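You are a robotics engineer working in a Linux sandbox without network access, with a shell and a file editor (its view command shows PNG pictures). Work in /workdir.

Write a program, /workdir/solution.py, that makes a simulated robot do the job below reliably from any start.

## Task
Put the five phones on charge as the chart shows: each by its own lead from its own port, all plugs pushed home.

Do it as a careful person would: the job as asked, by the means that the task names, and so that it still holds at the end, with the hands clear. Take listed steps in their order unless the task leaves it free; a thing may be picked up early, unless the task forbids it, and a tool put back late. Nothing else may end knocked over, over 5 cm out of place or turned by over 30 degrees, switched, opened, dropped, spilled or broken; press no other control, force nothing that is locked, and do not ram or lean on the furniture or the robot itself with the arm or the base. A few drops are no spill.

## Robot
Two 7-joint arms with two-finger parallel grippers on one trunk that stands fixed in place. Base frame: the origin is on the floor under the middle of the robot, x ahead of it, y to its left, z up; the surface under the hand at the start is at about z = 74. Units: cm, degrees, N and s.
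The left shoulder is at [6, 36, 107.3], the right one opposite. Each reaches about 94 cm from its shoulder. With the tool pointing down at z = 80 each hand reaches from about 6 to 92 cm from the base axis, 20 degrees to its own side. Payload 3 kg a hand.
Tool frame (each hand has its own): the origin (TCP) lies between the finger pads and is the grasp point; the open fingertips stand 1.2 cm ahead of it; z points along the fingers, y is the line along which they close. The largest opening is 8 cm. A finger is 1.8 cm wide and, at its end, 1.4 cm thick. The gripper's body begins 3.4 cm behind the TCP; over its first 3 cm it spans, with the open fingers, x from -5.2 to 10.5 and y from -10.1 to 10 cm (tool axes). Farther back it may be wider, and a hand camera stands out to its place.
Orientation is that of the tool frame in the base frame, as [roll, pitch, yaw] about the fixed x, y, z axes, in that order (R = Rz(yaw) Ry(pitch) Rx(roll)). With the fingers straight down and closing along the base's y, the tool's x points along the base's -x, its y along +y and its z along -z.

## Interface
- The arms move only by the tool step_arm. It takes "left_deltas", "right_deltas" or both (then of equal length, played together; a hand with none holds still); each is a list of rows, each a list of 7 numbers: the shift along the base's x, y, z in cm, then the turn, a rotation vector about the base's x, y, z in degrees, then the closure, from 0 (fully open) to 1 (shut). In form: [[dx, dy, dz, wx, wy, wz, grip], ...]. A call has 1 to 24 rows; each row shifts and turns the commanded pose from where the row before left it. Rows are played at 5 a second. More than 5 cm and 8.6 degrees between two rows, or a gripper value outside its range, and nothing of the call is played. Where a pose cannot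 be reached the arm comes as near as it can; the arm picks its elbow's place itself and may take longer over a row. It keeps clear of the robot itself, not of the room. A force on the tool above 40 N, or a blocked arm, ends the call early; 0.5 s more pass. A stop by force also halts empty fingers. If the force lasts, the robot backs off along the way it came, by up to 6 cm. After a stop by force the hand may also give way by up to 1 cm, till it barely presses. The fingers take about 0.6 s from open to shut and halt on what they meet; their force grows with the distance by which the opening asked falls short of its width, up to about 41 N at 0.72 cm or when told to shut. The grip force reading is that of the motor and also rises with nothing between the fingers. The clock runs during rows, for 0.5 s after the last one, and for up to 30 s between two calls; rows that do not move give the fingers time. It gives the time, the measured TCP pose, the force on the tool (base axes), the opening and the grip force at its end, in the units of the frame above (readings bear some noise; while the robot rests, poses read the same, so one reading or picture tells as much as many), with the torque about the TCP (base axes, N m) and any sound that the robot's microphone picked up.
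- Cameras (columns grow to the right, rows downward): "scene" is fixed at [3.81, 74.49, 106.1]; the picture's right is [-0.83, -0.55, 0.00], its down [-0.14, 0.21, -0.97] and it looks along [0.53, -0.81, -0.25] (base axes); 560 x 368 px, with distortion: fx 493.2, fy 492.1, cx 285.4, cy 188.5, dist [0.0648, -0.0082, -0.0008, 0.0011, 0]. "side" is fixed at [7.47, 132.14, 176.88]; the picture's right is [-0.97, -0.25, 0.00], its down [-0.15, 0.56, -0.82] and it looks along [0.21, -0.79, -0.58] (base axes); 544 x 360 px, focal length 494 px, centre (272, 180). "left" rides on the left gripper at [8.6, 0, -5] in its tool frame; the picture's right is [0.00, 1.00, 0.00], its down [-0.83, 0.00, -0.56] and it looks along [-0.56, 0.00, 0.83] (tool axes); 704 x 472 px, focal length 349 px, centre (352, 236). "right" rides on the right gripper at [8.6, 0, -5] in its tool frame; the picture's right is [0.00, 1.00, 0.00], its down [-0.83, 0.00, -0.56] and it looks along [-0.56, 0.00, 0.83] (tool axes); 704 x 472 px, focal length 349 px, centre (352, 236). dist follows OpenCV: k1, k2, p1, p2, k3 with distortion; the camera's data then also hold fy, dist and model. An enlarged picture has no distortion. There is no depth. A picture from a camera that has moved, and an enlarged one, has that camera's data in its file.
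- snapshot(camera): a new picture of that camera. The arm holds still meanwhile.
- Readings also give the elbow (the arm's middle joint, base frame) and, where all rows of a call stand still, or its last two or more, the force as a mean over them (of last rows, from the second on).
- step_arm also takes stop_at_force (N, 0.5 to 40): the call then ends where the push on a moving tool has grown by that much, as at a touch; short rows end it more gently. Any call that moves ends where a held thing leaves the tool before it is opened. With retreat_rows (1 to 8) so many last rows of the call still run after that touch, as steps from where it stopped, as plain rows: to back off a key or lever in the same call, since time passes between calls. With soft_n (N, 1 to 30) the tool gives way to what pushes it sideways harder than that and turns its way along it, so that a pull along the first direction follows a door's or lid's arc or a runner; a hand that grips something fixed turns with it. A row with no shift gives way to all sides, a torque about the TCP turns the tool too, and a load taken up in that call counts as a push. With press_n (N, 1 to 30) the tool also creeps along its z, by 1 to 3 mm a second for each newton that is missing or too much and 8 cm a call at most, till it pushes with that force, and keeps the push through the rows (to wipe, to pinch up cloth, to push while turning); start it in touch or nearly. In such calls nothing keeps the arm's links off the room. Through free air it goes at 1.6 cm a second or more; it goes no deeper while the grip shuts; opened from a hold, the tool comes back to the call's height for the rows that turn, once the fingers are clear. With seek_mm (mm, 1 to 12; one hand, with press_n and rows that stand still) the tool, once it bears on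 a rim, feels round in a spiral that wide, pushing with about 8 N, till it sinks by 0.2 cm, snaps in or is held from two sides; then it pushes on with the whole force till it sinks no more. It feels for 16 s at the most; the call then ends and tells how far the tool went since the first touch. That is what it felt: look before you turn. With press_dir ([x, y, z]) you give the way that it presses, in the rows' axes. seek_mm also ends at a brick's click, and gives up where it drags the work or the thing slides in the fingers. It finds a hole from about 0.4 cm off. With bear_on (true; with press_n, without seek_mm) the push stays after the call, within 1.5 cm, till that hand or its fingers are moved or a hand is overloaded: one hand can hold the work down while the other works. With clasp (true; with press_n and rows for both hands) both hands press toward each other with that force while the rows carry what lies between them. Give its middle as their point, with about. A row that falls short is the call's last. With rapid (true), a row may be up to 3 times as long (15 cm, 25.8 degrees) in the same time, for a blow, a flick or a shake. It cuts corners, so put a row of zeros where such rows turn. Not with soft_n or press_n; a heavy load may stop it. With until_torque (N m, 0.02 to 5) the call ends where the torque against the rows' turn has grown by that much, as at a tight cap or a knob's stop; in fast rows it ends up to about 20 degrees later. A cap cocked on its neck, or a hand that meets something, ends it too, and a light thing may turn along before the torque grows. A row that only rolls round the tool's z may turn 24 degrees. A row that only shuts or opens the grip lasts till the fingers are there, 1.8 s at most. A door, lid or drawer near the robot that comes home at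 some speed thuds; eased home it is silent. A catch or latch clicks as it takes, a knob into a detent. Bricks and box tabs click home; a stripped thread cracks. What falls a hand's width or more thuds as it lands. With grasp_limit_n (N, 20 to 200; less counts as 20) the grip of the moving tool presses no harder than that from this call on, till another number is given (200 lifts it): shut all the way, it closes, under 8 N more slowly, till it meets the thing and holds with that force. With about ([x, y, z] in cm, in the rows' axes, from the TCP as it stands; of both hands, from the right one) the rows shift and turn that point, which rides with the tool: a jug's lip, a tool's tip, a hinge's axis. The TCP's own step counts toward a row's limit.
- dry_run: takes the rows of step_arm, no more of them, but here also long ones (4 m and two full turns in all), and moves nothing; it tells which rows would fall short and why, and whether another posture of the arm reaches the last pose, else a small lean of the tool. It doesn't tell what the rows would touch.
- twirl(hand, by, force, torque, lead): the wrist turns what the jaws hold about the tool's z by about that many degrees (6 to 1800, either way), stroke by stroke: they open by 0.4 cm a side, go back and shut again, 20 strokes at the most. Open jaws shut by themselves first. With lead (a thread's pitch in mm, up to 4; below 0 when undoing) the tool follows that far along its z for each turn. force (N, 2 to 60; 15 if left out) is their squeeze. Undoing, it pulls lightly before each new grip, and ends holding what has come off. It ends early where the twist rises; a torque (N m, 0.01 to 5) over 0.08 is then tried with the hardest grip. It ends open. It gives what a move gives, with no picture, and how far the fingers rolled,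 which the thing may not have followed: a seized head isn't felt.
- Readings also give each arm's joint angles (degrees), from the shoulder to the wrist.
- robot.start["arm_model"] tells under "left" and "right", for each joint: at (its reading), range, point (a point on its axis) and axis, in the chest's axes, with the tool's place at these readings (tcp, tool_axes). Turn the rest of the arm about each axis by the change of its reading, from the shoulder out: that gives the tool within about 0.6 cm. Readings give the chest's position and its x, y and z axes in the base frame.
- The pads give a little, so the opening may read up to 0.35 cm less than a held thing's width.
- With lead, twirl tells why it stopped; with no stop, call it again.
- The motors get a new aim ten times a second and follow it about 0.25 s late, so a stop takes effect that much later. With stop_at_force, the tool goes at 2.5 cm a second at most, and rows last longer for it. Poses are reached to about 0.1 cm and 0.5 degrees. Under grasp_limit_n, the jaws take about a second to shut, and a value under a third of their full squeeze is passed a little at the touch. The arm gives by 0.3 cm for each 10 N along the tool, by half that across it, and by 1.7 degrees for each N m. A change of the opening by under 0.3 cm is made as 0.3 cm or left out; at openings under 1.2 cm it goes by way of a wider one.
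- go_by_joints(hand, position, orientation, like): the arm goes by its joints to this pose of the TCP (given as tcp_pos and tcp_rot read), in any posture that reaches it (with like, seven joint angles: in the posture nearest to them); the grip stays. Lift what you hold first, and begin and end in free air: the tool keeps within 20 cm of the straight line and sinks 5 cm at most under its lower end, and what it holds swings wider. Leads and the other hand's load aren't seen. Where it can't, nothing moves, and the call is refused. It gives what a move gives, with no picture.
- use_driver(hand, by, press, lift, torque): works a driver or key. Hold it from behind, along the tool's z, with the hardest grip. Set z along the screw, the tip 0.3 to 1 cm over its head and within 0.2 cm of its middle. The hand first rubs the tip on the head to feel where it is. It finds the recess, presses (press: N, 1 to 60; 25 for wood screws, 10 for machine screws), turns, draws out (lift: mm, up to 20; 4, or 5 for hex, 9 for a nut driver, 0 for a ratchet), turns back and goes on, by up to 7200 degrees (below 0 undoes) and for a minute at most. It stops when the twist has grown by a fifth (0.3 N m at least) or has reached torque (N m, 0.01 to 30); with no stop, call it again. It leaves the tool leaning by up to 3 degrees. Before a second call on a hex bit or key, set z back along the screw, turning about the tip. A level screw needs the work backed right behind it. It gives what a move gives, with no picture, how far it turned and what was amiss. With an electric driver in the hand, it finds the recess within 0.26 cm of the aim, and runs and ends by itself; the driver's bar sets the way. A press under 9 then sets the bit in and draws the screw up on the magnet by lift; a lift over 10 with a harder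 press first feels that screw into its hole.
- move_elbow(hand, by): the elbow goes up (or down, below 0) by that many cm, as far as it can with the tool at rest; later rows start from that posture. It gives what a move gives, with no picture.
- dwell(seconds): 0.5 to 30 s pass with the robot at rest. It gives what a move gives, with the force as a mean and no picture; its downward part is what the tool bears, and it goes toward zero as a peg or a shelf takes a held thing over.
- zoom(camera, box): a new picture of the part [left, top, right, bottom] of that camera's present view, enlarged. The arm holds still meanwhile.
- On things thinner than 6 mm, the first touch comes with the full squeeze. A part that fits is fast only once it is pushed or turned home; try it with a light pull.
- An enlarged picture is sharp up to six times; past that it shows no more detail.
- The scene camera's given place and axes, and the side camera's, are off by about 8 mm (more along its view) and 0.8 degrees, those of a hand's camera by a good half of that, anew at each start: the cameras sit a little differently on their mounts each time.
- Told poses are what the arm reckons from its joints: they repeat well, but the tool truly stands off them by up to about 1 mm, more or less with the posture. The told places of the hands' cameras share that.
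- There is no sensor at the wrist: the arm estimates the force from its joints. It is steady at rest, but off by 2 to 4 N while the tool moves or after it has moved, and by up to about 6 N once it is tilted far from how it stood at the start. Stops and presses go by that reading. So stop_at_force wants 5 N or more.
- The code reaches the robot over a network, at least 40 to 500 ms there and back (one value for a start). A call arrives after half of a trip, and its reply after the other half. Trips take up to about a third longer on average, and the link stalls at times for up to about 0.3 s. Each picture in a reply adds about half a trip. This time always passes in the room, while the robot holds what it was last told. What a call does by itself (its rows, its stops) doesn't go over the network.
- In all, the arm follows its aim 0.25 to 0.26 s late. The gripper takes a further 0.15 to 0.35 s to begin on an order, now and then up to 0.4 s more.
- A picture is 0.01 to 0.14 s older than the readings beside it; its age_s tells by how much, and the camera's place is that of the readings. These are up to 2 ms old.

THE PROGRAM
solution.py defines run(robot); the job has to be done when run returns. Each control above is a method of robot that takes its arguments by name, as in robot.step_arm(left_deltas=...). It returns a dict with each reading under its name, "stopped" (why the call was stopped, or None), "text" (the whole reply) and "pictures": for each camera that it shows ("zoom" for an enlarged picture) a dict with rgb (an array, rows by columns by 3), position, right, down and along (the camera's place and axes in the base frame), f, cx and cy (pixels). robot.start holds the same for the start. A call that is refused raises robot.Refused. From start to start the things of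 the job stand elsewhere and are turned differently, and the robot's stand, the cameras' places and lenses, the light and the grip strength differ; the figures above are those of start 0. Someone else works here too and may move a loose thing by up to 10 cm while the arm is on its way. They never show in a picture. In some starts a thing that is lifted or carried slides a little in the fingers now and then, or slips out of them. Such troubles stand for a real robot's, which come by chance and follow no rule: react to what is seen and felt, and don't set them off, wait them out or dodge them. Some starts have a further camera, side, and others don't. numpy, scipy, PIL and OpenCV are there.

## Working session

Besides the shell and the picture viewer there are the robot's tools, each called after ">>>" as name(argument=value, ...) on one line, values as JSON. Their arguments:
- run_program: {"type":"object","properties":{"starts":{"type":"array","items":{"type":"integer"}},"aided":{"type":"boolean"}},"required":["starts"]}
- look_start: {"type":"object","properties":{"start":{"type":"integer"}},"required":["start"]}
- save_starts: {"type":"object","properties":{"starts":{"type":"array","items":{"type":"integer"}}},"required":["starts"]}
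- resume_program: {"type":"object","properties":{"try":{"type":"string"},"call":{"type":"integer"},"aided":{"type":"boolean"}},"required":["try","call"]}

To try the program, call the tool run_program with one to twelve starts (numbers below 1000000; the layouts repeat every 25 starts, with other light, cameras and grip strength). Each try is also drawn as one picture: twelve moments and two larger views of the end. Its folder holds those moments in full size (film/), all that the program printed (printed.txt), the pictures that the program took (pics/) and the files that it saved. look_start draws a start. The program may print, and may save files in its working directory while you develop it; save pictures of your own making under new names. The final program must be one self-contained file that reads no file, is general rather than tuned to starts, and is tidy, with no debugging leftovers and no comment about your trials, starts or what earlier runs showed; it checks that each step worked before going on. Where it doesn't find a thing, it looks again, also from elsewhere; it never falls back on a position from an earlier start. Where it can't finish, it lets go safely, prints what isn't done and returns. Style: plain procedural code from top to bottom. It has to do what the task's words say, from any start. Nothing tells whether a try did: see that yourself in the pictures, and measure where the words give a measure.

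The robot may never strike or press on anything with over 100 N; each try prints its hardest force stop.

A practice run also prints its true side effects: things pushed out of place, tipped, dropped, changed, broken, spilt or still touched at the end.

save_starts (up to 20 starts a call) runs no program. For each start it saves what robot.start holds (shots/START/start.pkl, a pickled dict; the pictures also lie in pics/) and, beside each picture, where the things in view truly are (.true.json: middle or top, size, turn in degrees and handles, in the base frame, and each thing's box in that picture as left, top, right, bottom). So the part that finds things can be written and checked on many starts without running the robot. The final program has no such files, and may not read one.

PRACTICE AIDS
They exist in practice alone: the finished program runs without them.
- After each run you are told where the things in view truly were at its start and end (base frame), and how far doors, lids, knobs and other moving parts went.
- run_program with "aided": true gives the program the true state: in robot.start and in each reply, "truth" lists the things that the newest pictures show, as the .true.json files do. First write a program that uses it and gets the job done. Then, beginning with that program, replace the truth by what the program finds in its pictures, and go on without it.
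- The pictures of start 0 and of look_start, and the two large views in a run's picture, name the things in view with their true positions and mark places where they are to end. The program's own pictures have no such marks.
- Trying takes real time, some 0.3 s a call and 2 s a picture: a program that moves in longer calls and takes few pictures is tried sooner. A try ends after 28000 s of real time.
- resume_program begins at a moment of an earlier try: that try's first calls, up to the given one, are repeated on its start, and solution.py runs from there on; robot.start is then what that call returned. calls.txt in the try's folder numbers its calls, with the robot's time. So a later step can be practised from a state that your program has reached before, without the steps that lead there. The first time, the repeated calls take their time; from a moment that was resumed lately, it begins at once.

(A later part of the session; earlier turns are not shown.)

```bash
cd /workdir && cat > an10.py <<'EOF'
import glob,re,pickle,numpy as np,sys
from types import SimpleNamespace
import solution as S
rows=[]
for d in sorted(glob.glob('runs/02[4-9]_*')+glob.glob('runs/040_*')):
    try: L=open(d+'/log.txt').read().split('\n')
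    except: continue
    idx=[i for i,l in enumerate(L) if ' overview ' in l]+[len(L)]
    for a,b in zip(idx,idx[1:]):
        seg=L[a:b]
        if len(seg)<3 or 'TURN' not in seg[1]: continue
        m=re.match(r"\[(\d+) \d+\] TURN \('(\w+)', '(\w+)'\) (\w+) try (\d+) (\w+)",seg[1])
        n,lead,kind,hand,tr,seat=int(m[1]),m[2],m[3],m[4],int(m[5]),m[6]=='True'
        low=[l for l in seg if 'lower' in l]
        if not low: continue
        left=float(low[0].split()[-1]); pose=np.array(re.findall(r'-?\d+\.?\d*',low[0].split('lower')[1].split('left')[0]),float)
        ps=[f for f in sorted(glob.glob(f'{d}/p*_{hand}.pkl')) if n<int(f.split('/p')[-1][:3])<=n+8]
        try: st=pickle.load(open(f'{d}/s{n:03d}.pkl','rb'))
        except: continue
        if not ps or len(pose)!=6: continue
        job=SimpleNamespace(**st); pic=pickle.load(open(ps[0],'rb'))
        pose[:3]+=[job.front,job.middle,74]
        v=S.top_view(job,[pic],pose[:2]-8,pose[:2]+8,0.05,0.19)
        w=S.PLUGS[kind]['width']/2
        side=np.r_[-1*np.linspace(w,w+0.6,7),np.linspace(w,w+0.6,7)]
        f=S.foreign(v,lead,S.laid_out(pose[:3],pose[3],np.linspace(-0.9,0.9,19),side))
        widths=[l.split()[-1] for l in seg if '   width' in l]
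        held=[re.findall(r'-?\d+\.?\d*',l.split('held')[1])[:4] for l in seg if '   held' in l]
        pushes=''.join(l.split()[4][0] for l in seg if '   push' in l)
        print(d[5:],n,lead,kind,tr,seat,'f=%.2f'%f,'left',left,widths,held,pushes,'LAY' if any('LAY' in l for l in seg) else '',flush=True)
EOF
timeout 570 python3 an10.py > an10.txt 2>&1; wc -l an10.txt; grep -v "f=0.00" an10.txt | grep True | cut -c1-170 | sort -k7 | awk '$7>"f=0.04"' | head -120
```

```text
671 an10.txt
040_start8600 119 pink flat 2 True f=0.05 left 0.28 ['1.48'] [['0.32', '-0.', '-0.95', '3.5']] T 
040_start8600 142 blue flat 1 True f=0.06 left 0.25 ['1.48'] [['0.1', '-0.02', '-1.04', '-0.5']] FT 
024_start2024 279 pink oval 1 True f=0.06 left 0.26 ['1.19'] [['0.62', '-0.02', '-1.19', '-2.5']] T 
024_start2504 113 blue flat 1 True f=0.06 left 0.3 ['1.48'] [['0.26', '-0.01', '-1.1', '0.5']] T 
026_start2810 124 blue flat 1 True f=0.07 left 0.28 ['1.47'] [['0.17', '0.01', '-1.08', '-1.5']] T 
027_start4600 230 white flat 1 True f=0.07 left 0.32 ['1.49'] [['0.22', '-0.', '-1.09', '0.']] FT 
027_start3912 81 orange flat 2 True f=0.08 left -0.02 ['1.51', '1.51'] [['0.05', '-0.03', '-0.65', '-0.5']] F LAY
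026_start1515 116 green flat 3 True f=0.08 left 0.28 ['1.51'] [['0.34', '-0.02', '-0.81', '-6.5']] FT 
027_start1515 186 blue flat 4 True f=0.09 left 0.26 ['1.51', '1.51'] [['-0.02', '-0.04', '-0.76', '1.5'], ['0.05', '-0.02', '-0.77', '1.5']] T 
040_start9121 55 green flat 1 True f=0.09 left 0.27 ['1.46'] [['0.16', '-0.', '-0.91', '-2.5']] T 
027_start4515 612 orange oval 2 True f=0.10 left 0.23 ['1.19'] [['0.35', '0.01', '-1.1', '-3.']] T 
028_start5302 113 blue flat 2 True f=0.10 left 0.31 ['1.49'] [['0.3', '-0.03', '-1.09', '-0.5']] T 
024_start2606 145 blue oval 1 True f=0.11 left 0.27 ['1.18'] [['0.3', '-0.', '-1.18', '-1.']] FT 
027_start1515 261 blue oval 2 True f=0.11 left 0.28 ['1.19', '1.19'] [['-0.12', '0.01', '-0.86', '-8.'], ['0.28', '0.02', '-1.21', '-0.5']] FT 
028_start5404 113 blue flat 1 True f=0.11 left 0.28 ['1.52'] [['0.29', '0.01', '-1.07', '0.5']] FT 
040_start9324 96 orange flat 4 True f=0.11 left 0.54 [] []  
028_start5201 86 green flat 1 True f=0.12 left 0.16 ['1.71', '0.15'] [['37.2']]  
027_start3912 56 green flat 1 True f=0.12 left 0.25 ['1.51'] [['0.08', '-0.03', '-0.71', '-3.']] FT 
040_start9607 160 white flat 3 True f=0.12 left 0.25 ['1.54', '1.54', '1.5'] [['0.29', '0.01', '-0.74', '-1.']] T 
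027_start4221 85 green flat 1 True f=0.12 left 0.28 ['1.46'] [['0.27', '0.01', '-1.05', '-2.']] T 
027_start4322 126 pink flat 3 True f=0.13 left 0.28 ['1.48'] [['0.38', '0.01', '-1.14', '0.']] T 
026_start3301 68 green flat 1 True f=0.14 left 0.02 ['1.67', '1.5'] [['0.3', '-0.01', '-1.23', '-0.5']] T 
024_start3018 334 orange flat 3 True f=0.14 left 0.05 ['1.55', '1.55', '1.55', '1.52'] [['0.04', '0.', '-0.43', '-9.5']] FFF LAY
040_start8701 76 green flat 1 True f=0.14 left 0.21 ['1.48'] [['0.24', '0.', '-1.11', '0.']] T 
027_start3912 240 white flat 1 True f=0.14 left 0.27 ['1.48'] [['0.15', '0.', '-1.01', '1.5']] T 
028_start5919 67 orange flat 2 True f=0.14 left 0.31 ['1.52'] [['0.4', '-0.', '-0.78', '0.']] T 
024_start2810 471 blue flat 8 True f=0.15 left 0.26 ['1.47'] [['0.18', '0.01', '-1.03', '-1.5']] T 
028_start5302 66 orange flat 1 True f=0.15 left 0.27 ['1.49'] [['0.45', '0.02', '-1.17', '0.5']] T 
024_start3018 887 white flat 11 True f=0.15 left 0.49 [] []  
040_start9324 65 orange flat 2 True f=0.15 left 0.56 [] []  
024_start3018 580 pink flat 7 True f=0.16 left 0.28 ['0.71', '0.0'] []  
040_start9223 182 white flat 1 True f=0.16 left 0.28 ['1.48'] [['0.14', '0.01', '-1.13', '0.']] T 
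026_start3402 78 orange flat 1 True f=0.16 left 0.28 ['1.5'] [['0.39', '0.', '-1.14', '0.']] FT 
024_start2024 65 orange flat 2 True f=0.16 left 0.57 [] []  
040_start8600 313 pink oval 4 True f=0.17 left -0.05 ['1.22', '1.18', '0.0'] [['33.7'], ['26.3']]  
024_start2319 139 white flat 1 True f=0.17 left 0.27 ['1.5'] [['0.19', '0.', '-1.17', '0.5']] FT 
040_start8600 282 pink oval 3 True f=0.17 left 0.47 [] []  
026_start1515 85 green flat 1 True f=0.17 left 0.55 [] []  
027_start4116 91 orange flat 3 True f=0.18 left 0.18 ['1.48'] [['0.32', '0.', '-1.21', '-1.']] FT 
024_start2403 157 blue flat 1 True f=0.18 left 0.45 [] []  
026_start3505 66 orange flat 2 True f=0.19 left 0.24 ['1.48'] [['0.43', '-0.02', '-1.15', '0.']] T 
026_start2810 148 white flat 1 True f=0.19 left 0.3 ['1.47'] [['0.13', '-0.01', '-1.08', '0.5']] T 
028_start6024 116 orange flat 6 True f=0.19 left 0.5 [] []  
027_start4221 133 pink flat 2 True f=0.20 left 0.07 ['1.48'] [['0.36', '-0.02', '-1.17', '-0.5']] FT 
024_start2319 212 pink oval 1 True f=0.20 left 0.27 ['1.19'] [['0.36', '0.01', '-1.14', '-1.5']] T 
028_start6105 75 orange flat 3 True f=0.20 left 0.27 ['1.48'] [['0.4', '-0.03', '-1.18', '-0.5']] FT 
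024_start2504 66 orange flat 2 True f=0.21 left 0.3 ['1.48'] [['0.42', '-0.02', '-1.14', '0.']] T 
027_start1515 330 pink oval 2 True f=0.22 left -0.05 ['1.24', '1.19', '1.19'] [['0.16', '-0.03', '-1.08', '1.5']]  LAY
040_start9716 210 blue flat 1 True f=0.22 left 0.24 ['1.49'] [['0.07', '0.02', '-1.05', '0.5']] T 
024_start2319 68 orange flat 2 True f=0.22 left 0.27 ['1.5'] [['0.17', '0.01', '-1.02', '-2.5']] T 
028_start6024 188 orange flat 9 True f=0.23 left 0.05 ['1.5'] [['0.28', '0.01', '-0.9', '-0.5']] T 
026_start3608 90 pink flat 1 True f=0.23 left 0.23 ['1.5'] [['0.48', '-0.03', '-1.13', '-1.']] T 
026_start3301 122 pink flat 1 True f=0.23 left 0.26 ['1.5'] [['0.16', '0.01', '-1.', '0.']] FT 
028_start5000 165 white flat 1 True f=0.23 left 0.27 ['1.47'] [['0.11', '-0.03', '-1.11', '0.']] T 
027_start4710 85 orange flat 1 True f=0.24 left -0.01 ['1.48'] [['0.33', '0.', '-1.09', '0.5']] FT 
040_start8701 172 white flat 1 True f=0.24 left -0.02 ['1.51'] [['0.21', '0.02', '-0.54', '4.5']] T 
028_start5404 90 pink flat 1 True f=0.24 left 0.02 ['1.52'] [['0.44', '0.01', '-1.12', '-2.']] T 
040_start9121 117 pink flat 3 True f=0.24 left 0.21 ['1.46'] [['0.46', '-0.01', '-1.13', '-1.']] T 
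026_start3018 140 white flat 1 True f=0.24 left 0.27 ['1.49'] [['0.34', '-0.', '-1.08', '0.']] T 
040_start8915 141 pink flat 2 True f=0.24 left 0.28 ['1.19'] [['0.32', '0.', '-1.12', '0.5']] FT 
024_start2024 92 orange flat 4 True f=0.24 left 0.28 ['1.65', '1.68', '1.68', '0.0'] []  
028_start5404 66 orange flat 1 True f=0.24 left 0.3 ['1.52'] [['0.2', '0.02', '-1.05', '-0.5']] FT 
026_start3402 126 blue flat 3 True f=0.25 left -0.03 ['1.6', '1.5'] [['0.26', '-0.', '-1.17', '-0.5']] T 
026_start2810 78 orange flat 1 True f=0.25 left 0.26 ['1.47'] [['0.48', '-0.', '-1.14', '-4.']] T 
027_start4116 139 blue flat 1 True f=0.25 left 0.26 ['1.55', '1.65', '1.68', '0.82'] [['34.4'], ['34.3']]  LAY
026_start3709 76 pink flat 1 True f=0.27 left 0.05 ['1.66', '1.49'] [['0.44', '0.', '-1.14', '0.5']] FT 
027_start3200 158 white flat 1 True f=0.27 left 0.28 ['1.5'] [['0.13', '-0.01', '-1.05', '-1.']] T 
027_start4515 532 white oval 2 True f=0.29 left 0.04 ['1.19', '1.19', '1.19'] [['-0.25', '-0.03', '-0.86', '0.'], ['0.42', '-0.03', '-0.85', '0.']] T 
024_start2403 187 blue flat 3 True f=0.32 left 0.26 ['1.69', '1.52'] [['0.35', '-0.01', '-1.17', '-0.5']] T 
```

```bash
cd /workdir && python3 - <<'EOF'
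import json,numpy as np,cv2
from PIL import Image
import solution as S
from chk import load
def crop(f,x,y,hx,hy,step=0.035):
    p=load(f); pic=dict(rgb=p['rgb'],**{k:np.array(p[k],float) for k in('position','right','down','along')},f=p.get('f') or p.get('fx'),cx=p['cx'],cy=p['cy'])
    pts=S.grid_points(np.arange(x+hx,x-hx,-step),np.arange(y+hy,y-hy,-step),74.4)
    return np.nan_to_num(S.sample(pic['rgb'],S.project(pic,pts))).astype(np.uint8)
a='runs/042_start11921/pics/'; b='runs/040_start9121/pics/'
r1=np.hstack([crop(a+'099_right.png',47,0,5,10),crop(a+'104_right.png',47,0,5,10)])
r2=np.hstack([crop(b+'069_right.png',47,0,5,10),crop(b+'074_right.png',47,0,5,10)])
r3=np.hstack([crop(a+'129_right.png',61,-12,10,10),crop(a+'145_right.png',61,-12,10,10)])
Image.fromarray(np.vstack([r1,r2,r3])).save('view/a.png')
EOF
```

```text
(no output)
```

View /workdir/view/a.png

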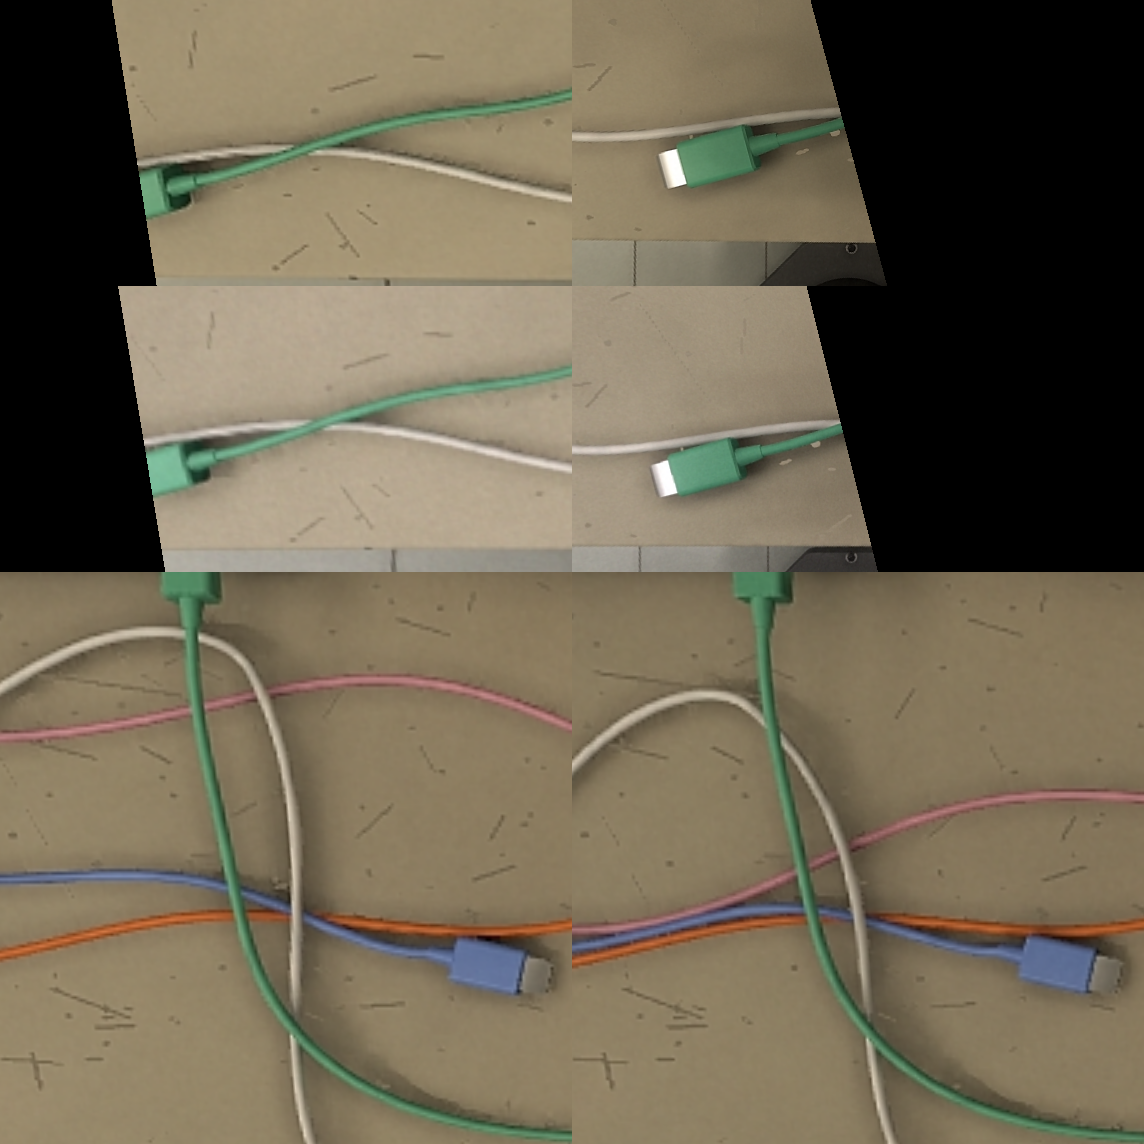

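```bash
cd /workdir && cat > an11.py <<'EOF'
import re,numpy as np,collections,glob
F={}
for l in open('an10.txt'):
    p=l.split(); F[p[0],int(p[1])]=float(p[6][2:])
out=[]
for d in sorted(glob.glob('runs/02[6-9]_*')+glob.glob('runs/040_*')):
    try: L=open(d+'/log.txt').read().split('\n')
    except: continue
    idx=[i for i,l in enumerate(L) if ' overview ' in l]+[len(L)]
    prev=collections.defaultdict(list); clean=collections.defaultdict(list)
    for a,b in zip(idx,idx[1:]):
        seg=L[a:b]
        if len(seg)<3 or 'TURN' not in seg[1]: continue
        m=re.match(r"\[(\d+) \d+\] TURN \('(\w+)', '(\w+)'\) (\w+) try (\d+) (\w+)",seg[1]); hand=m[4]
        f=F.get((d[5:],int(m[1])))
        hs=[i for i,l in enumerate(seg) if '   held (' in l]
        if not hs or f is None: continue
        i=hs[-1]; h=list(map(float,re.findall(r'-?\d+\.?\d*',seg[i].split('held')[1])))
        v=list(map(float,re.findall(r'-?\d+\.?\d*',seg[i-1].split('fit')[1])))
        if len(v)<8: continue
        fit,true=v[2],v[7]; err=h[4]
        pushes=''.join(l.split()[4][0] for l in seg if '   push' in l)
        pz=[float(re.findall(r'-?\d+\.?\d*',l.split('[')[2])[2]) for l in seg if '   push' in l]
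        out.append((d[5:],int(m[1]),m[3],f,fit,true,err,np.median(clean[hand]) if clean[hand] else np.nan,v[3],pushes))
        if f<0.03 and abs(v[3])<2.1: clean[hand].append(err)
for name,sel in (('clean',lambda o:o[3]<0.03),('crowded',lambda o:o[3]>=0.03)):
    O=[o for o in out if sel(o)]
    e=np.array([[o[4]+o[6]-o[5],o[4]+o[7]-o[5],o[4]-o[5]] for o in O])
    ok=~np.isnan(e[:,1])
    print(name,len(O),'now: mean %.3f sd %.3f'%(e[:,0].mean(),e[:,0].std()),'| with earlier (%d): now %.3f %.3f  median %.3f %.3f  raw %.3f %.3f'%(ok.sum(),e[ok,0].mean(),e[ok,0].std(),e[ok,1].mean(),e[ok,1].std(),e[ok,2].mean(),e[ok,2].std()),'| first: now %.3f %.3f raw %.3f %.3f'%(e[~ok,0].mean(),e[~ok,0].std(),e[~ok,2].mean(),e[~ok,2].std()),collections.Counter(o[-1] for o in O).most_common(6))
for o in out:
    if abs(o[4]+o[6]-o[5])>0.13: print(o[:4],'e %.2f med %.2f raw %.2f'%(o[4]+o[6]-o[5],o[4]+o[7]-o[5],o[4]-o[5]),o[-2:])
EOF
python3 an11.py
```

```text
clean 429 now: mean -0.024 sd 0.034 | with earlier (334): now -0.018 0.034  median -0.014 0.053  raw 0.152 0.062 | first: now -0.042 0.027 raw 0.127 0.054 [('T', 364), ('FT', 43), ('', 10), ('FF', 6), ('FFT', 3), ('FFFFF', 1)]
crowded 48 now: mean -0.021 sd 0.074 | with earlier (34): now -0.034 0.053  median -0.025 0.058  raw 0.145 0.068 | first: now 0.011 0.103 raw 0.131 0.060 [('T', 31), ('FT', 15), ('', 1), ('F', 1)]
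('027_start3912', 56, 'flat', 0.12) e 0.20 med nan raw 0.20 (-3.0, 'FT')
('027_start3912', 81, 'flat', 0.08) e 0.26 med nan raw 0.26 (-0.5, 'F')
('040_start8600', 119, 'flat', 0.05) e 0.15 med 0.15 raw 0.34 (3.5, 'T')
('040_start9121', 55, 'flat', 0.09) e 0.14 med nan raw 0.14 (-2.5, 'T')
('040_start9121', 117, 'flat', 0.24) e -0.14 med -0.05 raw 0.13 (-1.0, 'T')
```

```bash
cd /workdir && grep -n "TURN\|DRAG\|LAY\|held\|push \|FLATTEN\|SQUARE\|width" runs/027_start4515/log.txt | cut -c1-110 | awk -F: '$1>30' | head -120; grep -c FLATTEN runs/02[7-9]_*/log.txt runs/040_*/log.txt | grep -v ":0"
```

```text
31:[90 149] TURN ('green', 'flat') right try 1 True
33:[99 165]    width 1.51
35:[100 165]    held (array([ 0.39,  0.01, -0.79, -0.5 ]), -0.1) 28.8
39:[107 180]    push 20 True [ 1.   -0.02  0.  ] 1.51
41:[114 187] TURN ('orange', 'flat') left try 1 True
43:[122 203]    width 1.51
45:[123 203]    held (array([ 0.76, -0.02, -0.98,  6.  ]), 0.0) 28.9
46:[126 208]    width 1.51
48:[127 208]    held (array([-0.14, -0.03, -0.88,  0.  ]), -0.2) 29.0
52:[134 224]    push 20 True [ 1.06 -0.07  0.05] 1.51
54:[141 231] TURN ('pink', 'flat') left try 1 True
56:[150 245]    width 1.51
58:[151 245]    held (array([ 0.45, -0.04, -0.85,  0.  ]), -0.17) 28.6
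62:[158 259]    push 20 True [ 1.15 -0.02  0.02] 1.51
64:[165 266] TURN ('blue', 'flat') right try 4 True
66:[174 280]    width 1.51
68:[175 280]    held (array([ 0.21,  0.02, -0.8 , -0.5 ]), -0.15) 29.8
72:[181 290]    LAY [ -9.2 -42.    0.6] -65
74:[191 308] DRAG pink oval [-4.14 -9.89  0.6 ]
78:[201 323]    width 0.32
81:[208 331] DRAG pink oval [-4.23 -9.94  0.6 ]
85:[218 348]    width 0.32
88:[225 356] DRAG pink oval [-4.14 -9.97  0.6 ]
92:[235 372]    width 0.32
95:[242 381] DRAG pink oval [-4.24 -9.89  0.6 ]
100:[252 397]    width 0.32
103:[259 405] DRAG pink oval [-4.34 -9.86  0.6 ]
107:[269 422]    width 0.22
111:[276 431] DRAG orange oval [ -2.07 -16.71   0.6 ]
115:[285 453]    width 0.4
118:[293 471] DRAG blue oval [-10.94   7.59   0.6 ]
123:[307 497] TURN ('blue', 'flat') right try 5 True
125:[316 512]    width 1.19
127:[317 512]    held (array([ 0.2 ,  0.01, -1.18, -2.  ]), -0.21) 28.8
131:[324 527]    push 20 True [ 0.63  0.05 -0.02] 1.19
133:[331 535] TURN ('blue', 'flat') right try 6 True
135:[339 549]    width 1.51
137:[340 549]    SQUARE
138:[346 559]    width 1.37
140:[347 559]    held None 22.5
141:[347 559]    FLATTEN True 1.37
142:[347 559]    held None 22.5
144:[347 559]    LAY [ -9.2 -18.    0.6] -43
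146:[354 570] DRAG white oval [ -2.9 -10.3   0.6]
150:[364 586]    width 0.32
153:[373 607] TURN ('blue', 'flat') right try 7 True
155:[382 621]    width 0.83
156:[382 621]    held None 29.0
158:[393 638]    width 1.55
159:[393 638]    FLATTEN True 1.55
161:[394 638]    SQUARE
162:[400 647]    width 0.83
164:[401 647]    held None 28.9
166:[401 647]    LAY [ -9.2 -18.5   0.6] -43
168:[410 661] TURN ('white', 'flat') right try 1 True
170:[419 676]    width 1.51
172:[420 676]    held (array([ 0.25,  0.01, -0.71,  3.  ]), -0.15) 29.3
176:[428 695]    push 20 True [ 0.96 -0.   -0.01] 1.51
178:[435 703] TURN ('blue', 'flat') right try 8 True
180:[443 719]    width 0.83
181:[443 719]    held None 28.8
183:[454 736]    width 1.51
184:[454 736]    FLATTEN True 1.51
186:[455 736]    SQUARE
187:[461 746]    width 1.51
189:[462 746]    held None 29.0
191:[462 746]    LAY [ -9.2 -19.5   0.6] -45
193:[471 761] TURN ('blue', 'flat') right try 9 True
195:[479 775]    width 0.83
196:[479 775]    held None 29.1
199:[490 792]    width 1.4
200:[490 792]    FLATTEN True 1.4
201:[490 792]    held None 28.2
203:[490 792]    LAY [ -9.2 -20.5   0.6] -46
205:[499 806] TURN ('blue', 'flat') right try 10 True
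207:[507 820]    width 1.51
209:[508 820]    SQUARE
210:[514 829]    width 1.55
212:[515 829]    held None 27.2
214:[526 849]    width 0.0
215:[526 849]    FLATTEN True 0.0
216:[526 849]    held None 21.0
218:[532 856] TURN ('white', 'oval') left try 2 True
220:[541 873]    width 1.19
222:[542 873]    SQUARE
223:[548 883]    width 1.19
225:[549 883]    held (array([-0.25, -0.03, -0.86,  0.  ]), -0.21) 25.1
226:[552 888]    width 1.19
228:[553 888]    held (array([ 0.42, -0.03, -0.85,  0.  ]), -0.11) 28.7
232:[560 904]    push 20 True [ 0.95  0.02 -0.03] 1.19
234:[567 912] TURN ('blue', 'flat') right try 11 True
236:[575 928]    width 0.83
237:[575 928]    held None 29.0
238:[575 928]    FLATTEN True 0.83
239:[575 928]    held None 29.0
241:[575 928]    LAY [-12.2   5.5   0.6] 18
243:[584 942] TURN ('blue', 'flat') right try 12 True
245:[593 956]    width 0.83
246:[593 956]    held None 29.0
248:[603 971]    width 0.83
249:[603 971]    FLATTEN True 0.83
250:[603 971]    held None 28.9
252:[603 971]    LAY [-12.7   5.5   0.6] 19
254:[612 983] TURN ('orange', 'oval') right try 2 True
256:[621 998]    width 1.19
258:[622 998]    held (array([ 0.35,  0.01, -1.1 , -3.  ]), -0.18) 29.3
262:[629 1013]    push 20 True [ 0.9   0.03 -0.03] 1.19
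264:[636 1020] TURN ('pink', 'oval') right try 6 True
266:[645 1039] TURN ('green', 'oval') right try 1 True
268:[654 1054]    width 1.19
270:[655 1054]    held (array([ 0.31,  0.01, -0.89,  0.5 ]), -0.12) 29.0
274:[662 1068]    push 20 True [0.78 0.01 0.02] 1.19
276:[669 1078] TURN ('pink', 'oval') right try 7 True
278:[678 1096] DRAG pink oval [-4.54 -9.87  0.6 ]
283:[687 1112]    width 0.32
286:[695 1125] TURN ('pink', 'oval') right try 9 True
288:[704 1138]    width 1.19
290:[705 1138]    held (array([ 0.36, -0.  , -0.9 ,  0.5 ]), -0.12) 28.6
294:[712 1151]    push 20 True [ 0.74  0.01 -0.04] 1.19
runs/027_start1515/log.txt:1
runs/027_start4116/log.txt:1
runs/027_start4322/log.txt:3
runs/027_start4515/log.txt:7
runs/028_start6024/log.txt:1
runs/040_start8600/log.txt:3
runs/040_start9716/log.txt:1
```

```bash
cd /workdir && cat > t12.py <<'EOF'
import json,numpy as np,glob,sys
from PIL import Image
from scipy.spatial.transform import Rotation
import solution as S
def load(f):
    p=json.load(open(f.replace('.png','.json')))
    pic=dict(rgb=np.array(Image.open(f).convert('RGB')),**{k:np.array(p[k],float) for k in('position','right','down','along')},f=p.get('f') or p.get('fx'),cx=p['cx'],cy=p['cy'])
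    turn=Rotation.from_matrix(np.array([pic[a] for a in S.AXES]).T@S.CAMERA_AXES)
    pic['pose']=S.tool_pose(pic['position']-turn.apply(S.CAMERA_AT),turn); return pic
if __name__=='__main__':
    d='runs/042_start11921/pics/'
    m={'left':S.mount_error(load(d+'007_zoom.png'),load(d+'008_zoom.png')),'right':S.mount_error(load(d+'010_zoom.png'),load(d+'011_zoom.png'))}
    print(m)
    np.set_printoptions(precision=2,suppress=True)
    for n,h in ((111,'right'),(208,'right'),(227,'right'),(230,'right'),(232,'right'),(258,'right'),(287,'right'),(353,'right'),(361,'right'),(363,'right'),(392,'left'),(420,'left'),(427,'left'),(506,'right'),(528,'right'),(555,'right'),(585,'right'),(596,'right')):
        p=S.corrected(load(d+'%03d_zoom.png'%n),m[h]); print(n,p['pose'],S.fit_held_plug(p,p,'flat' if h=='right' else 'oval'))
EOF
python3 t12.py; python3 ms.py runs/042_start11921 287 347 353 361 363 386 392 420 427 430 432 439 448 500 506 528 555 585
```

```text
{'left': array([-0.07242542, -0.33553995,  0.27519894,  0.00375043]), 'right': array([ 0.7607677 ,  0.39683146,  0.42439489, -0.00277638])}
111 [ 45.88   4.89  75.27 103.73   0.07  -0.03] [ 0.21  0.01 -0.55  0.   -3.    0.  ]
208 [ 58.05 -18.02  75.58 -96.06   0.11   0.01] [ 0.18  0.01 -0.93  0.    0.5   0.  ]
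227 [ 58.37 -18.89  75.26 -94.18  -0.14  -0.07] [ 0.02  0.02 -0.31  0.    1.   -5.  ]
230 [67.43  4.8  78.16 -0.22  0.42 -0.28] [ 0.02  0.02 -0.31  0.    1.   -5.  ]
232 [67.95  4.65 77.67  0.24 -0.19  0.11] [ 0.02  0.02 -0.31  0.    1.   -5.  ]
258 [ 55.09 -20.12  75.55 -54.01   0.2    0.04] [  0.13   0.02  -0.07   0.   -21.5    0.  ]
287 [ 56.46 -19.19  75.55 -51.88  -0.12   0.1 ] [  0.14   0.04  -0.49   0.   -21.    -5.  ]
353 [ 50.19 -10.14  75.21 -52.17  -0.06  -0.07] [  0.43  -0.08  -0.56   0.     8.   -30.  ]
361 [ 50.01 -10.3   75.38 -52.34   0.43   0.11] [ -0.14   0.02  -0.05   0.   -21.5  -35.  ]
363 [ 50.   -10.29  75.43 -52.32   0.45   0.13] [  0.23  -0.09  -0.39   0.   -17.5  -40.  ]
392 [64.12 25.44 75.32 63.37  0.05 -0.01] [ 0.29  0.19 -0.57  0.    1.5  50.  ]
420 [61.89 22.17 75.33 61.29  0.62 -0.04] [-0.07 -0.03 -0.62  0.   -1.   20.  ]
427 [61.67 22.3  75.4  61.27  0.34 -0.02] [-0.05 -0.01 -0.73  0.   -0.5  15.  ]
506 [54.13 -3.96 75.62  2.15  0.24  0.13] [  0.18  -0.12  -0.93   0.   -10.5    0.  ]
528 [ 58.77  -0.6   75.54 -28.95   0.27   0.14] [ 0.15 -0.1  -0.68  0.   14.   40.  ]
555 [ 57.8   -0.03  75.56 -25.33   0.26  -0.03] [ 0.47 -0.06 -0.6   0.    8.5  10.  ]
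585 [58.59  7.49 75.26  9.29 -0.33  0.09] [ 0.24  0.18 -0.31  0.   13.    0.  ]
596 [58.7   6.15 75.23  8.89  0.36  0.17] [-0.18  0.02 -0.39  0.   -0.5  30.  ]
```

View /workdir/view/a.png

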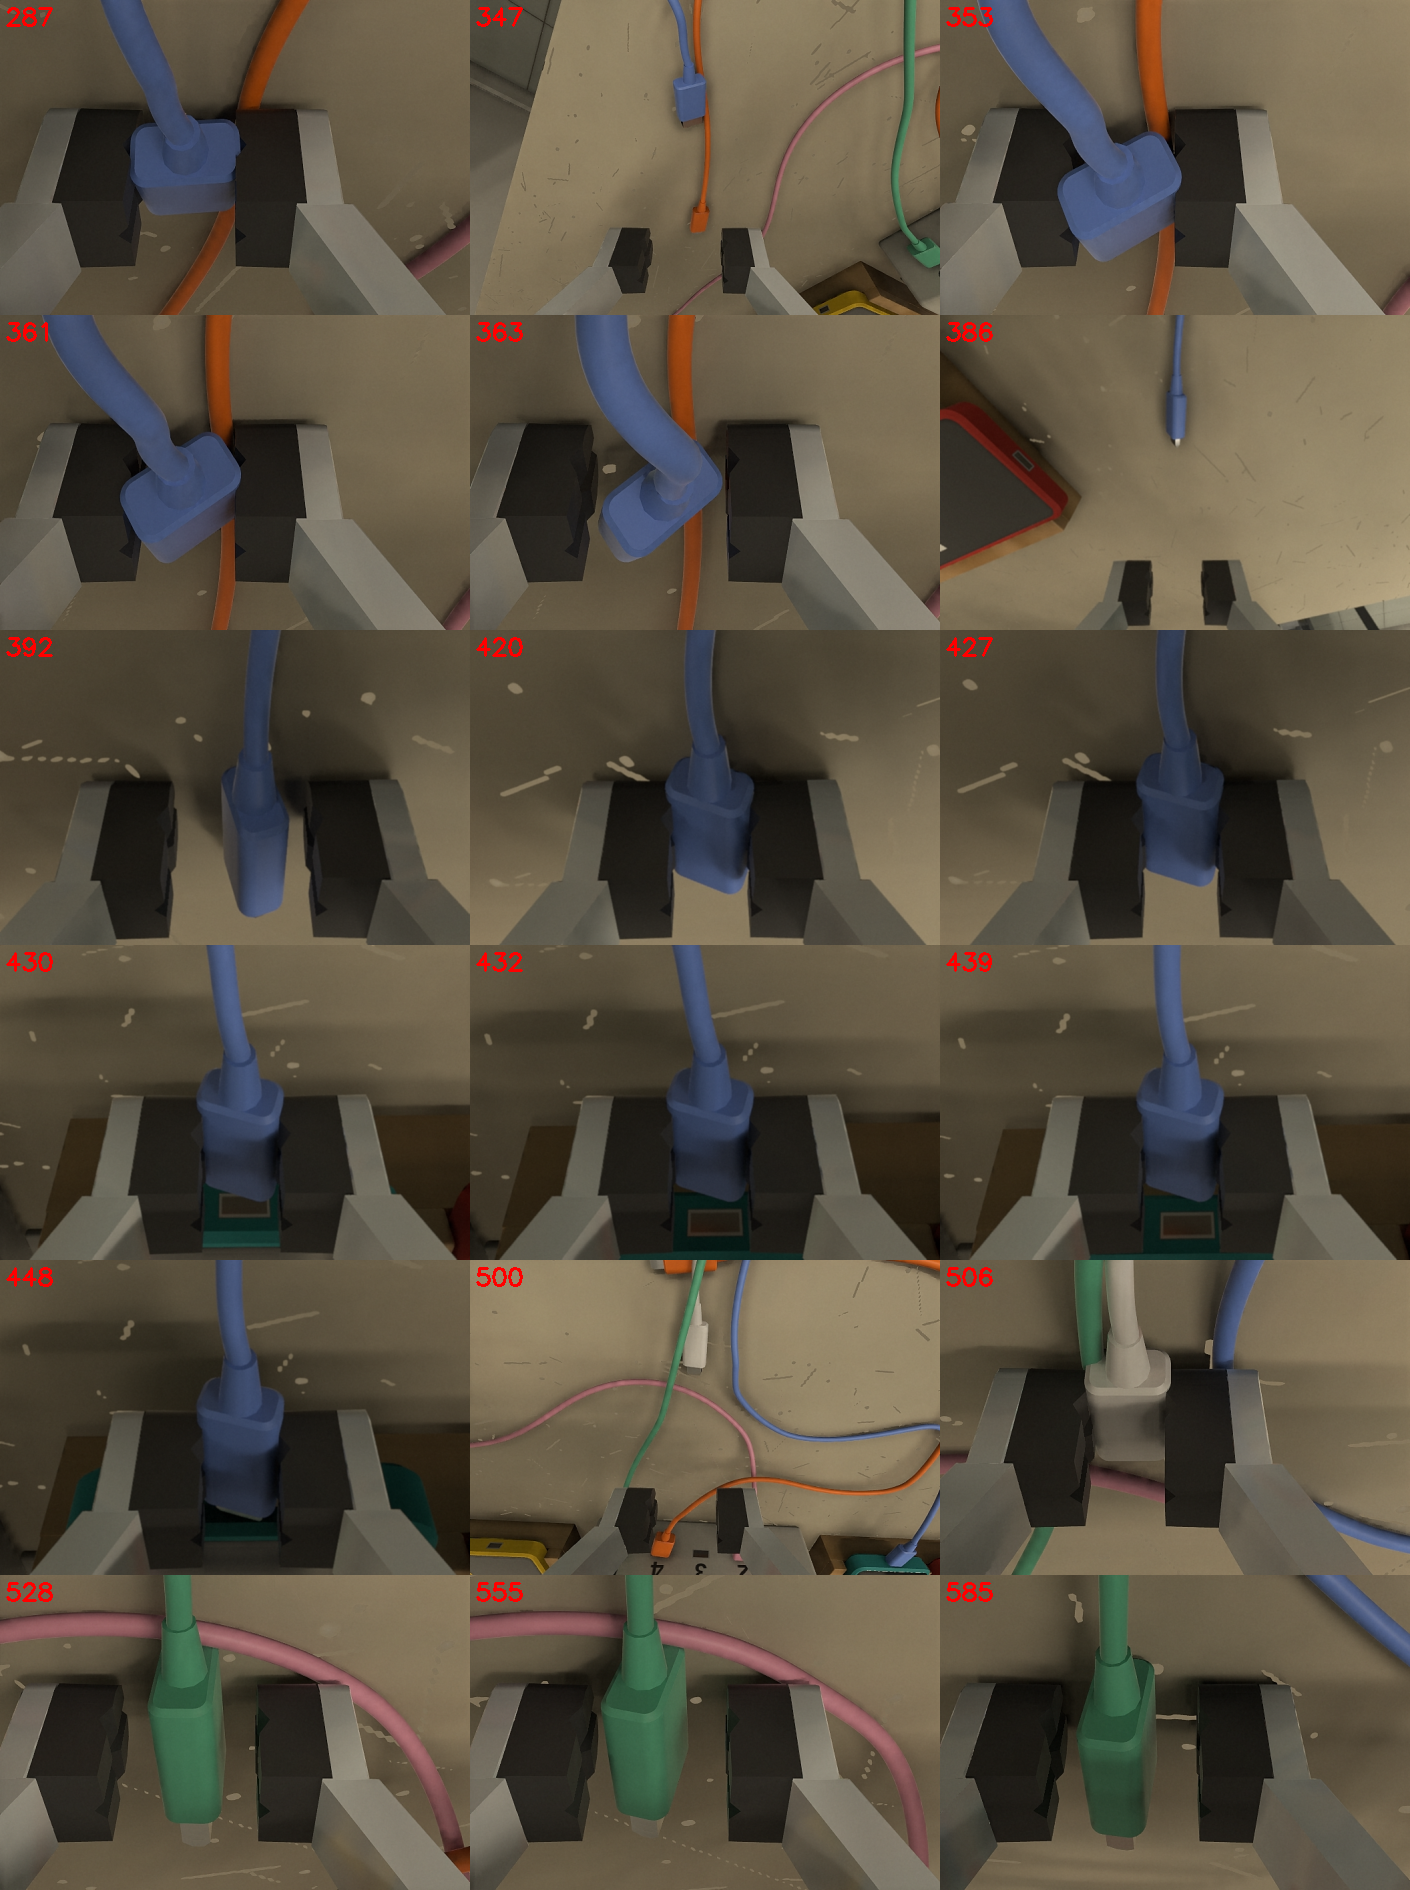

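```bash
cd /workdir && cat > gd.py <<'EOF'
# dataset of seat pictures: (name,pic,socket,kind,true gap or None)
import glob,pickle,json,numpy as np,re
import solution as S
from t12 import load
D=[]
for f in sorted(glob.glob('runs/040_*/g*.pkl')+glob.glob('runs/03[6-9]_*/g*.pkl')):
    try: pic,s,kind,t=pickle.load(open(f,'rb'))
    except Exception: continue
    D.append((f[5:-4],dict((k,pic[k]) for k in('rgb','position','right','down','along','f','cx','cy')),s,kind,t))
for d in sorted(glob.glob('runs/04[12]_*')):
    if '11921' in d: continue
    z=sorted(glob.glob(d+'/pics/*_zoom.png'),key=lambda f:int(f.split('/')[-1].split('_')[0]))
    m=[S.mount_error(load(z[0]),load(z[1])),S.mount_error(load(z[2]),load(z[3]))]
    for f in z[4:]:
        p=load(f)
        if abs(p['pose'][2]-91.6)>0.5: continue
        side=1 if p['pose'][3]<0 else -1
        s=p['pose'][:3]-[0,-3.6*side,14.4]
        p=S.corrected(p,m[side<0]); 
        top=p['rgb'].mean(2); kind='oval' if (top<45).mean()>0.12 else 'flat'
        D.append((d[5:]+'/'+f.split('/')[-1][:-9],p,s,kind,None))
pickle.dump(D,open('gd.pkl','wb')); print(len(D))
EOF
python3 gd.py; cat > gx.py <<'EOF'
import pickle,numpy as np,cv2,sys
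from PIL import Image
import solution as S
from solution import *
D=pickle.load(open('gd.pkl','rb'))
def new_gap(pic, socket, kind):
    step, half = 0.01, PLUGS[kind]["width"] / 2
    along, across = np.arange(-4.4, 1.0, step), np.arange(-half - 1.3, half + 1.3, step)
    top = np.nan_to_num(sample(pic["rgb"], project(pic, laid_out(socket + 0.4 * UP, 0, along, across))))
    top = cv2.GaussianBlur(np.log(top + 12), (0, 0), 1.5)
    body, beside = top[:, np.abs(across) < half + 0.4], top[:, np.abs(across) > half + 0.5].mean(1)
    edges = np.linalg.norm(np.gradient(beside, axis=0), axis=1)
    edges += 2 * np.interp(along + PLUGS[kind]["border"], along, edges)
    face = np.argmax(edges * (np.abs(along + 0.2) < 0.65))
    inside = face - int(0.8 * BODY / step)
    plug = np.median(top[inside:inside + 60, np.abs(across) < 0.4], axis=(0, 1))
    alike = np.linalg.norm(body - plug, axis=2) < np.linalg.norm(body - np.median(beside[:inside], axis=0), axis=2)
    alike &= np.linalg.norm(body - body[inside:inside + 60].mean(0), axis=2) < TOL
    runs = np.cumprod(alike[inside::-1], axis=0).sum(0) * step
    shoulder = np.percentile(runs[runs > 0.2], 42) if (runs > 0.2).any() else np.inf
    return float((face - inside) * step + shoulder - BODY)
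if __name__=='__main__':
    old=np.array([S.seat_gap(*d[1:4]) for d in D]); R=[]
    for TOL in (0.1,0.15,0.2,0.3):
        new=np.array([new_gap(*d[1:4]) for d in D]); R.append(new)
        e=new-old; print(TOL,'shift',np.percentile(e,[1,10,50,90,99]).round(3),'value',np.percentile(new,[1,10,50,75,90]).round(3))
    print('old',np.percentile(old,[1,10,50,75,90]).round(3))
    for i in np.argsort(-old)[:30]: print(D[i][0],D[i][3],'%.2f'%old[i],[round(r[i],2) for r in R].__repr__().replace('np.float64',''),D[i][4] and D[i][4][0][1:])
EOF
python3 gx.py
```

```text
719
0.1 shift [-0.09  -0.08  -0.045 -0.016 -0.01 ] value [-0.12 -0.09 -0.04 -0.01  0.  ]
0.15 shift [-0.081 -0.08  -0.02  -0.01   0.   ] value [-0.11 -0.08 -0.02  0.    0.02]
0.2 shift [-0.08 -0.07 -0.01  0.    0.  ] value [-0.11 -0.07 -0.01  0.01  0.03]
0.3 shift [-0.07 -0.06  0.    0.    0.  ] value [-0.1  -0.06  0.    0.02  0.04]
old [-0.078 -0.03   0.01   0.02   0.04 ]
042_start12123/410 flat 0.31 [(0.16), (0.18), (0.22), (0.29)] None
042_start12123/519 flat 0.19 [(-0.03), (-0.02), (-0.02), (-0.01)] None
042_start12123/465 flat 0.18 [(-0.03), (-0.02), (-0.02), (0.0)] None
039_start7400/g040 flat 0.18 [(0.13), (0.13), (0.15), (0.17)] (55.1, -87.0, 90)
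039_start7400/g098 flat 0.17 [(0.11), (0.12), (0.14), (0.17)] (55.1, -87.0, 90)
038_start8317/g028 flat 0.17 [(0.02), (0.02), (0.02), (0.05)] (50.2, -97.0, 91)
042_start11012/415 flat 0.17 [(0.08), (0.14), (0.15), (0.16)] None
039_start7400/g156 flat 0.17 [(0.12), (0.12), (0.13), (0.16)] (55.1, -87.0, 90)
040_start8600/g505 flat 0.16 [(0.13), (0.14), (0.14), (0.15)] (55.2, -88.0, 89)
041_start10204/338 flat 0.16 [(0.08), (0.1), (0.14), (0.15)] None
041_start10204/342 flat 0.14 [(0.04), (0.04), (0.04), (0.05)] None
040_start9418/g340 flat 0.14 [(0.08), (0.09), (0.1), (0.14)] (70.2, -86.0, 89)
041_start10204/429 flat 0.13 [(0.11), (0.12), (0.13), (0.13)] None
040_start9511/g309 flat 0.13 [(0.09), (0.1), (0.11), (0.11)] (65.2, -89.0, 90)
042_start11214/367 flat 0.13 [(0.11), (0.12), (0.12), (0.13)] None
042_start11416/431 flat 0.13 [(0.06), (0.1), (0.11), (0.13)] None
041_start10204/484 flat 0.12 [(0.1), (0.11), (0.11), (0.12)] None
042_start11719/377 flat 0.12 [(0.1), (0.1), (0.11), (0.11)] None
042_start11618/439 flat 0.11 [(0.09), (0.1), (0.1), (0.11)] None
042_start11416/486 flat 0.11 [(0.06), (0.09), (0.1), (0.11)] None
041_start10204/355 flat 0.11 [(0.09), (0.1), (0.1), (0.11)] None
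040_start9223/g362 flat 0.10 [(0.01), (0.02), (0.03), (0.08)] (50.2, -91.0, 90)
040_start9418/g312 oval 0.10 [(0.0), (0.01), (0.01), (0.02)] (70.0, -94.0, 90)
042_start11416/540 flat 0.10 [(0.04), (0.08), (0.09), (0.1)] None
041_start10305/373 flat 0.09 [(0.06), (0.07), (0.08), (0.09)] None
042_start11517/498 flat 0.08 [(0.05), (0.06), (0.07), (0.08)] None
040_start9607/g499 flat 0.08 [(0.01), (0.06), (0.07), (0.07)] (65.3, -90.0, 89)
040_start9607/g446 flat 0.08 [(0.0), (0.03), (0.03), (0.05)] (65.2, -87.0, 89)
041_start10507/343 oval 0.08 [(0.01), (0.06), (0.07), (0.08)] None
041_start10305/438 flat 0.08 [(0.06), (0.06), (0.07), (0.08)] None
```

```bash
cd /workdir && cat > gy.py <<'EOF'
import pickle,numpy as np,cv2,sys
from PIL import Image
import solution as S
D={d[0]:d for d in pickle.load(open('gd.pkl','rb'))}
ims=[]
for n in sys.argv[1:]:
    _,pic,s,kind,t=D[n]
    pts=S.grid_points(s[0]+np.arange(1.0,-3.6,-0.012),s[1]+np.arange(1.75,-1.75,-0.012),77.6)
    im=np.ascontiguousarray(np.nan_to_num(S.sample(pic['rgb'],S.project(pic,pts))).astype(np.uint8))
    cv2.putText(im,'%.2f %s'%(S.seat_gap(pic,s,kind),n[9:]),(5,375),0,0.6,(255,0,0),2); ims.append(im)
while len(ims)%5: ims.append(ims[0]*0)
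Image.fromarray(np.vstack([np.hstack(ims[k:k+5]) for k in range(0,len(ims),5)])).save('view/a.png')
EOF
python3 gy.py 042_start12123/410 042_start12123/519 041_start10204/338 041_start10204/342 041_start10204/429 041_start10204/484 041_start10204/355 042_start11416/431 042_start11416/486 042_start11416/540 042_start11214/367 042_start11719/377 042_start11618/439 041_start10305/373 042_start11012/415
```

```text
(no output)
```

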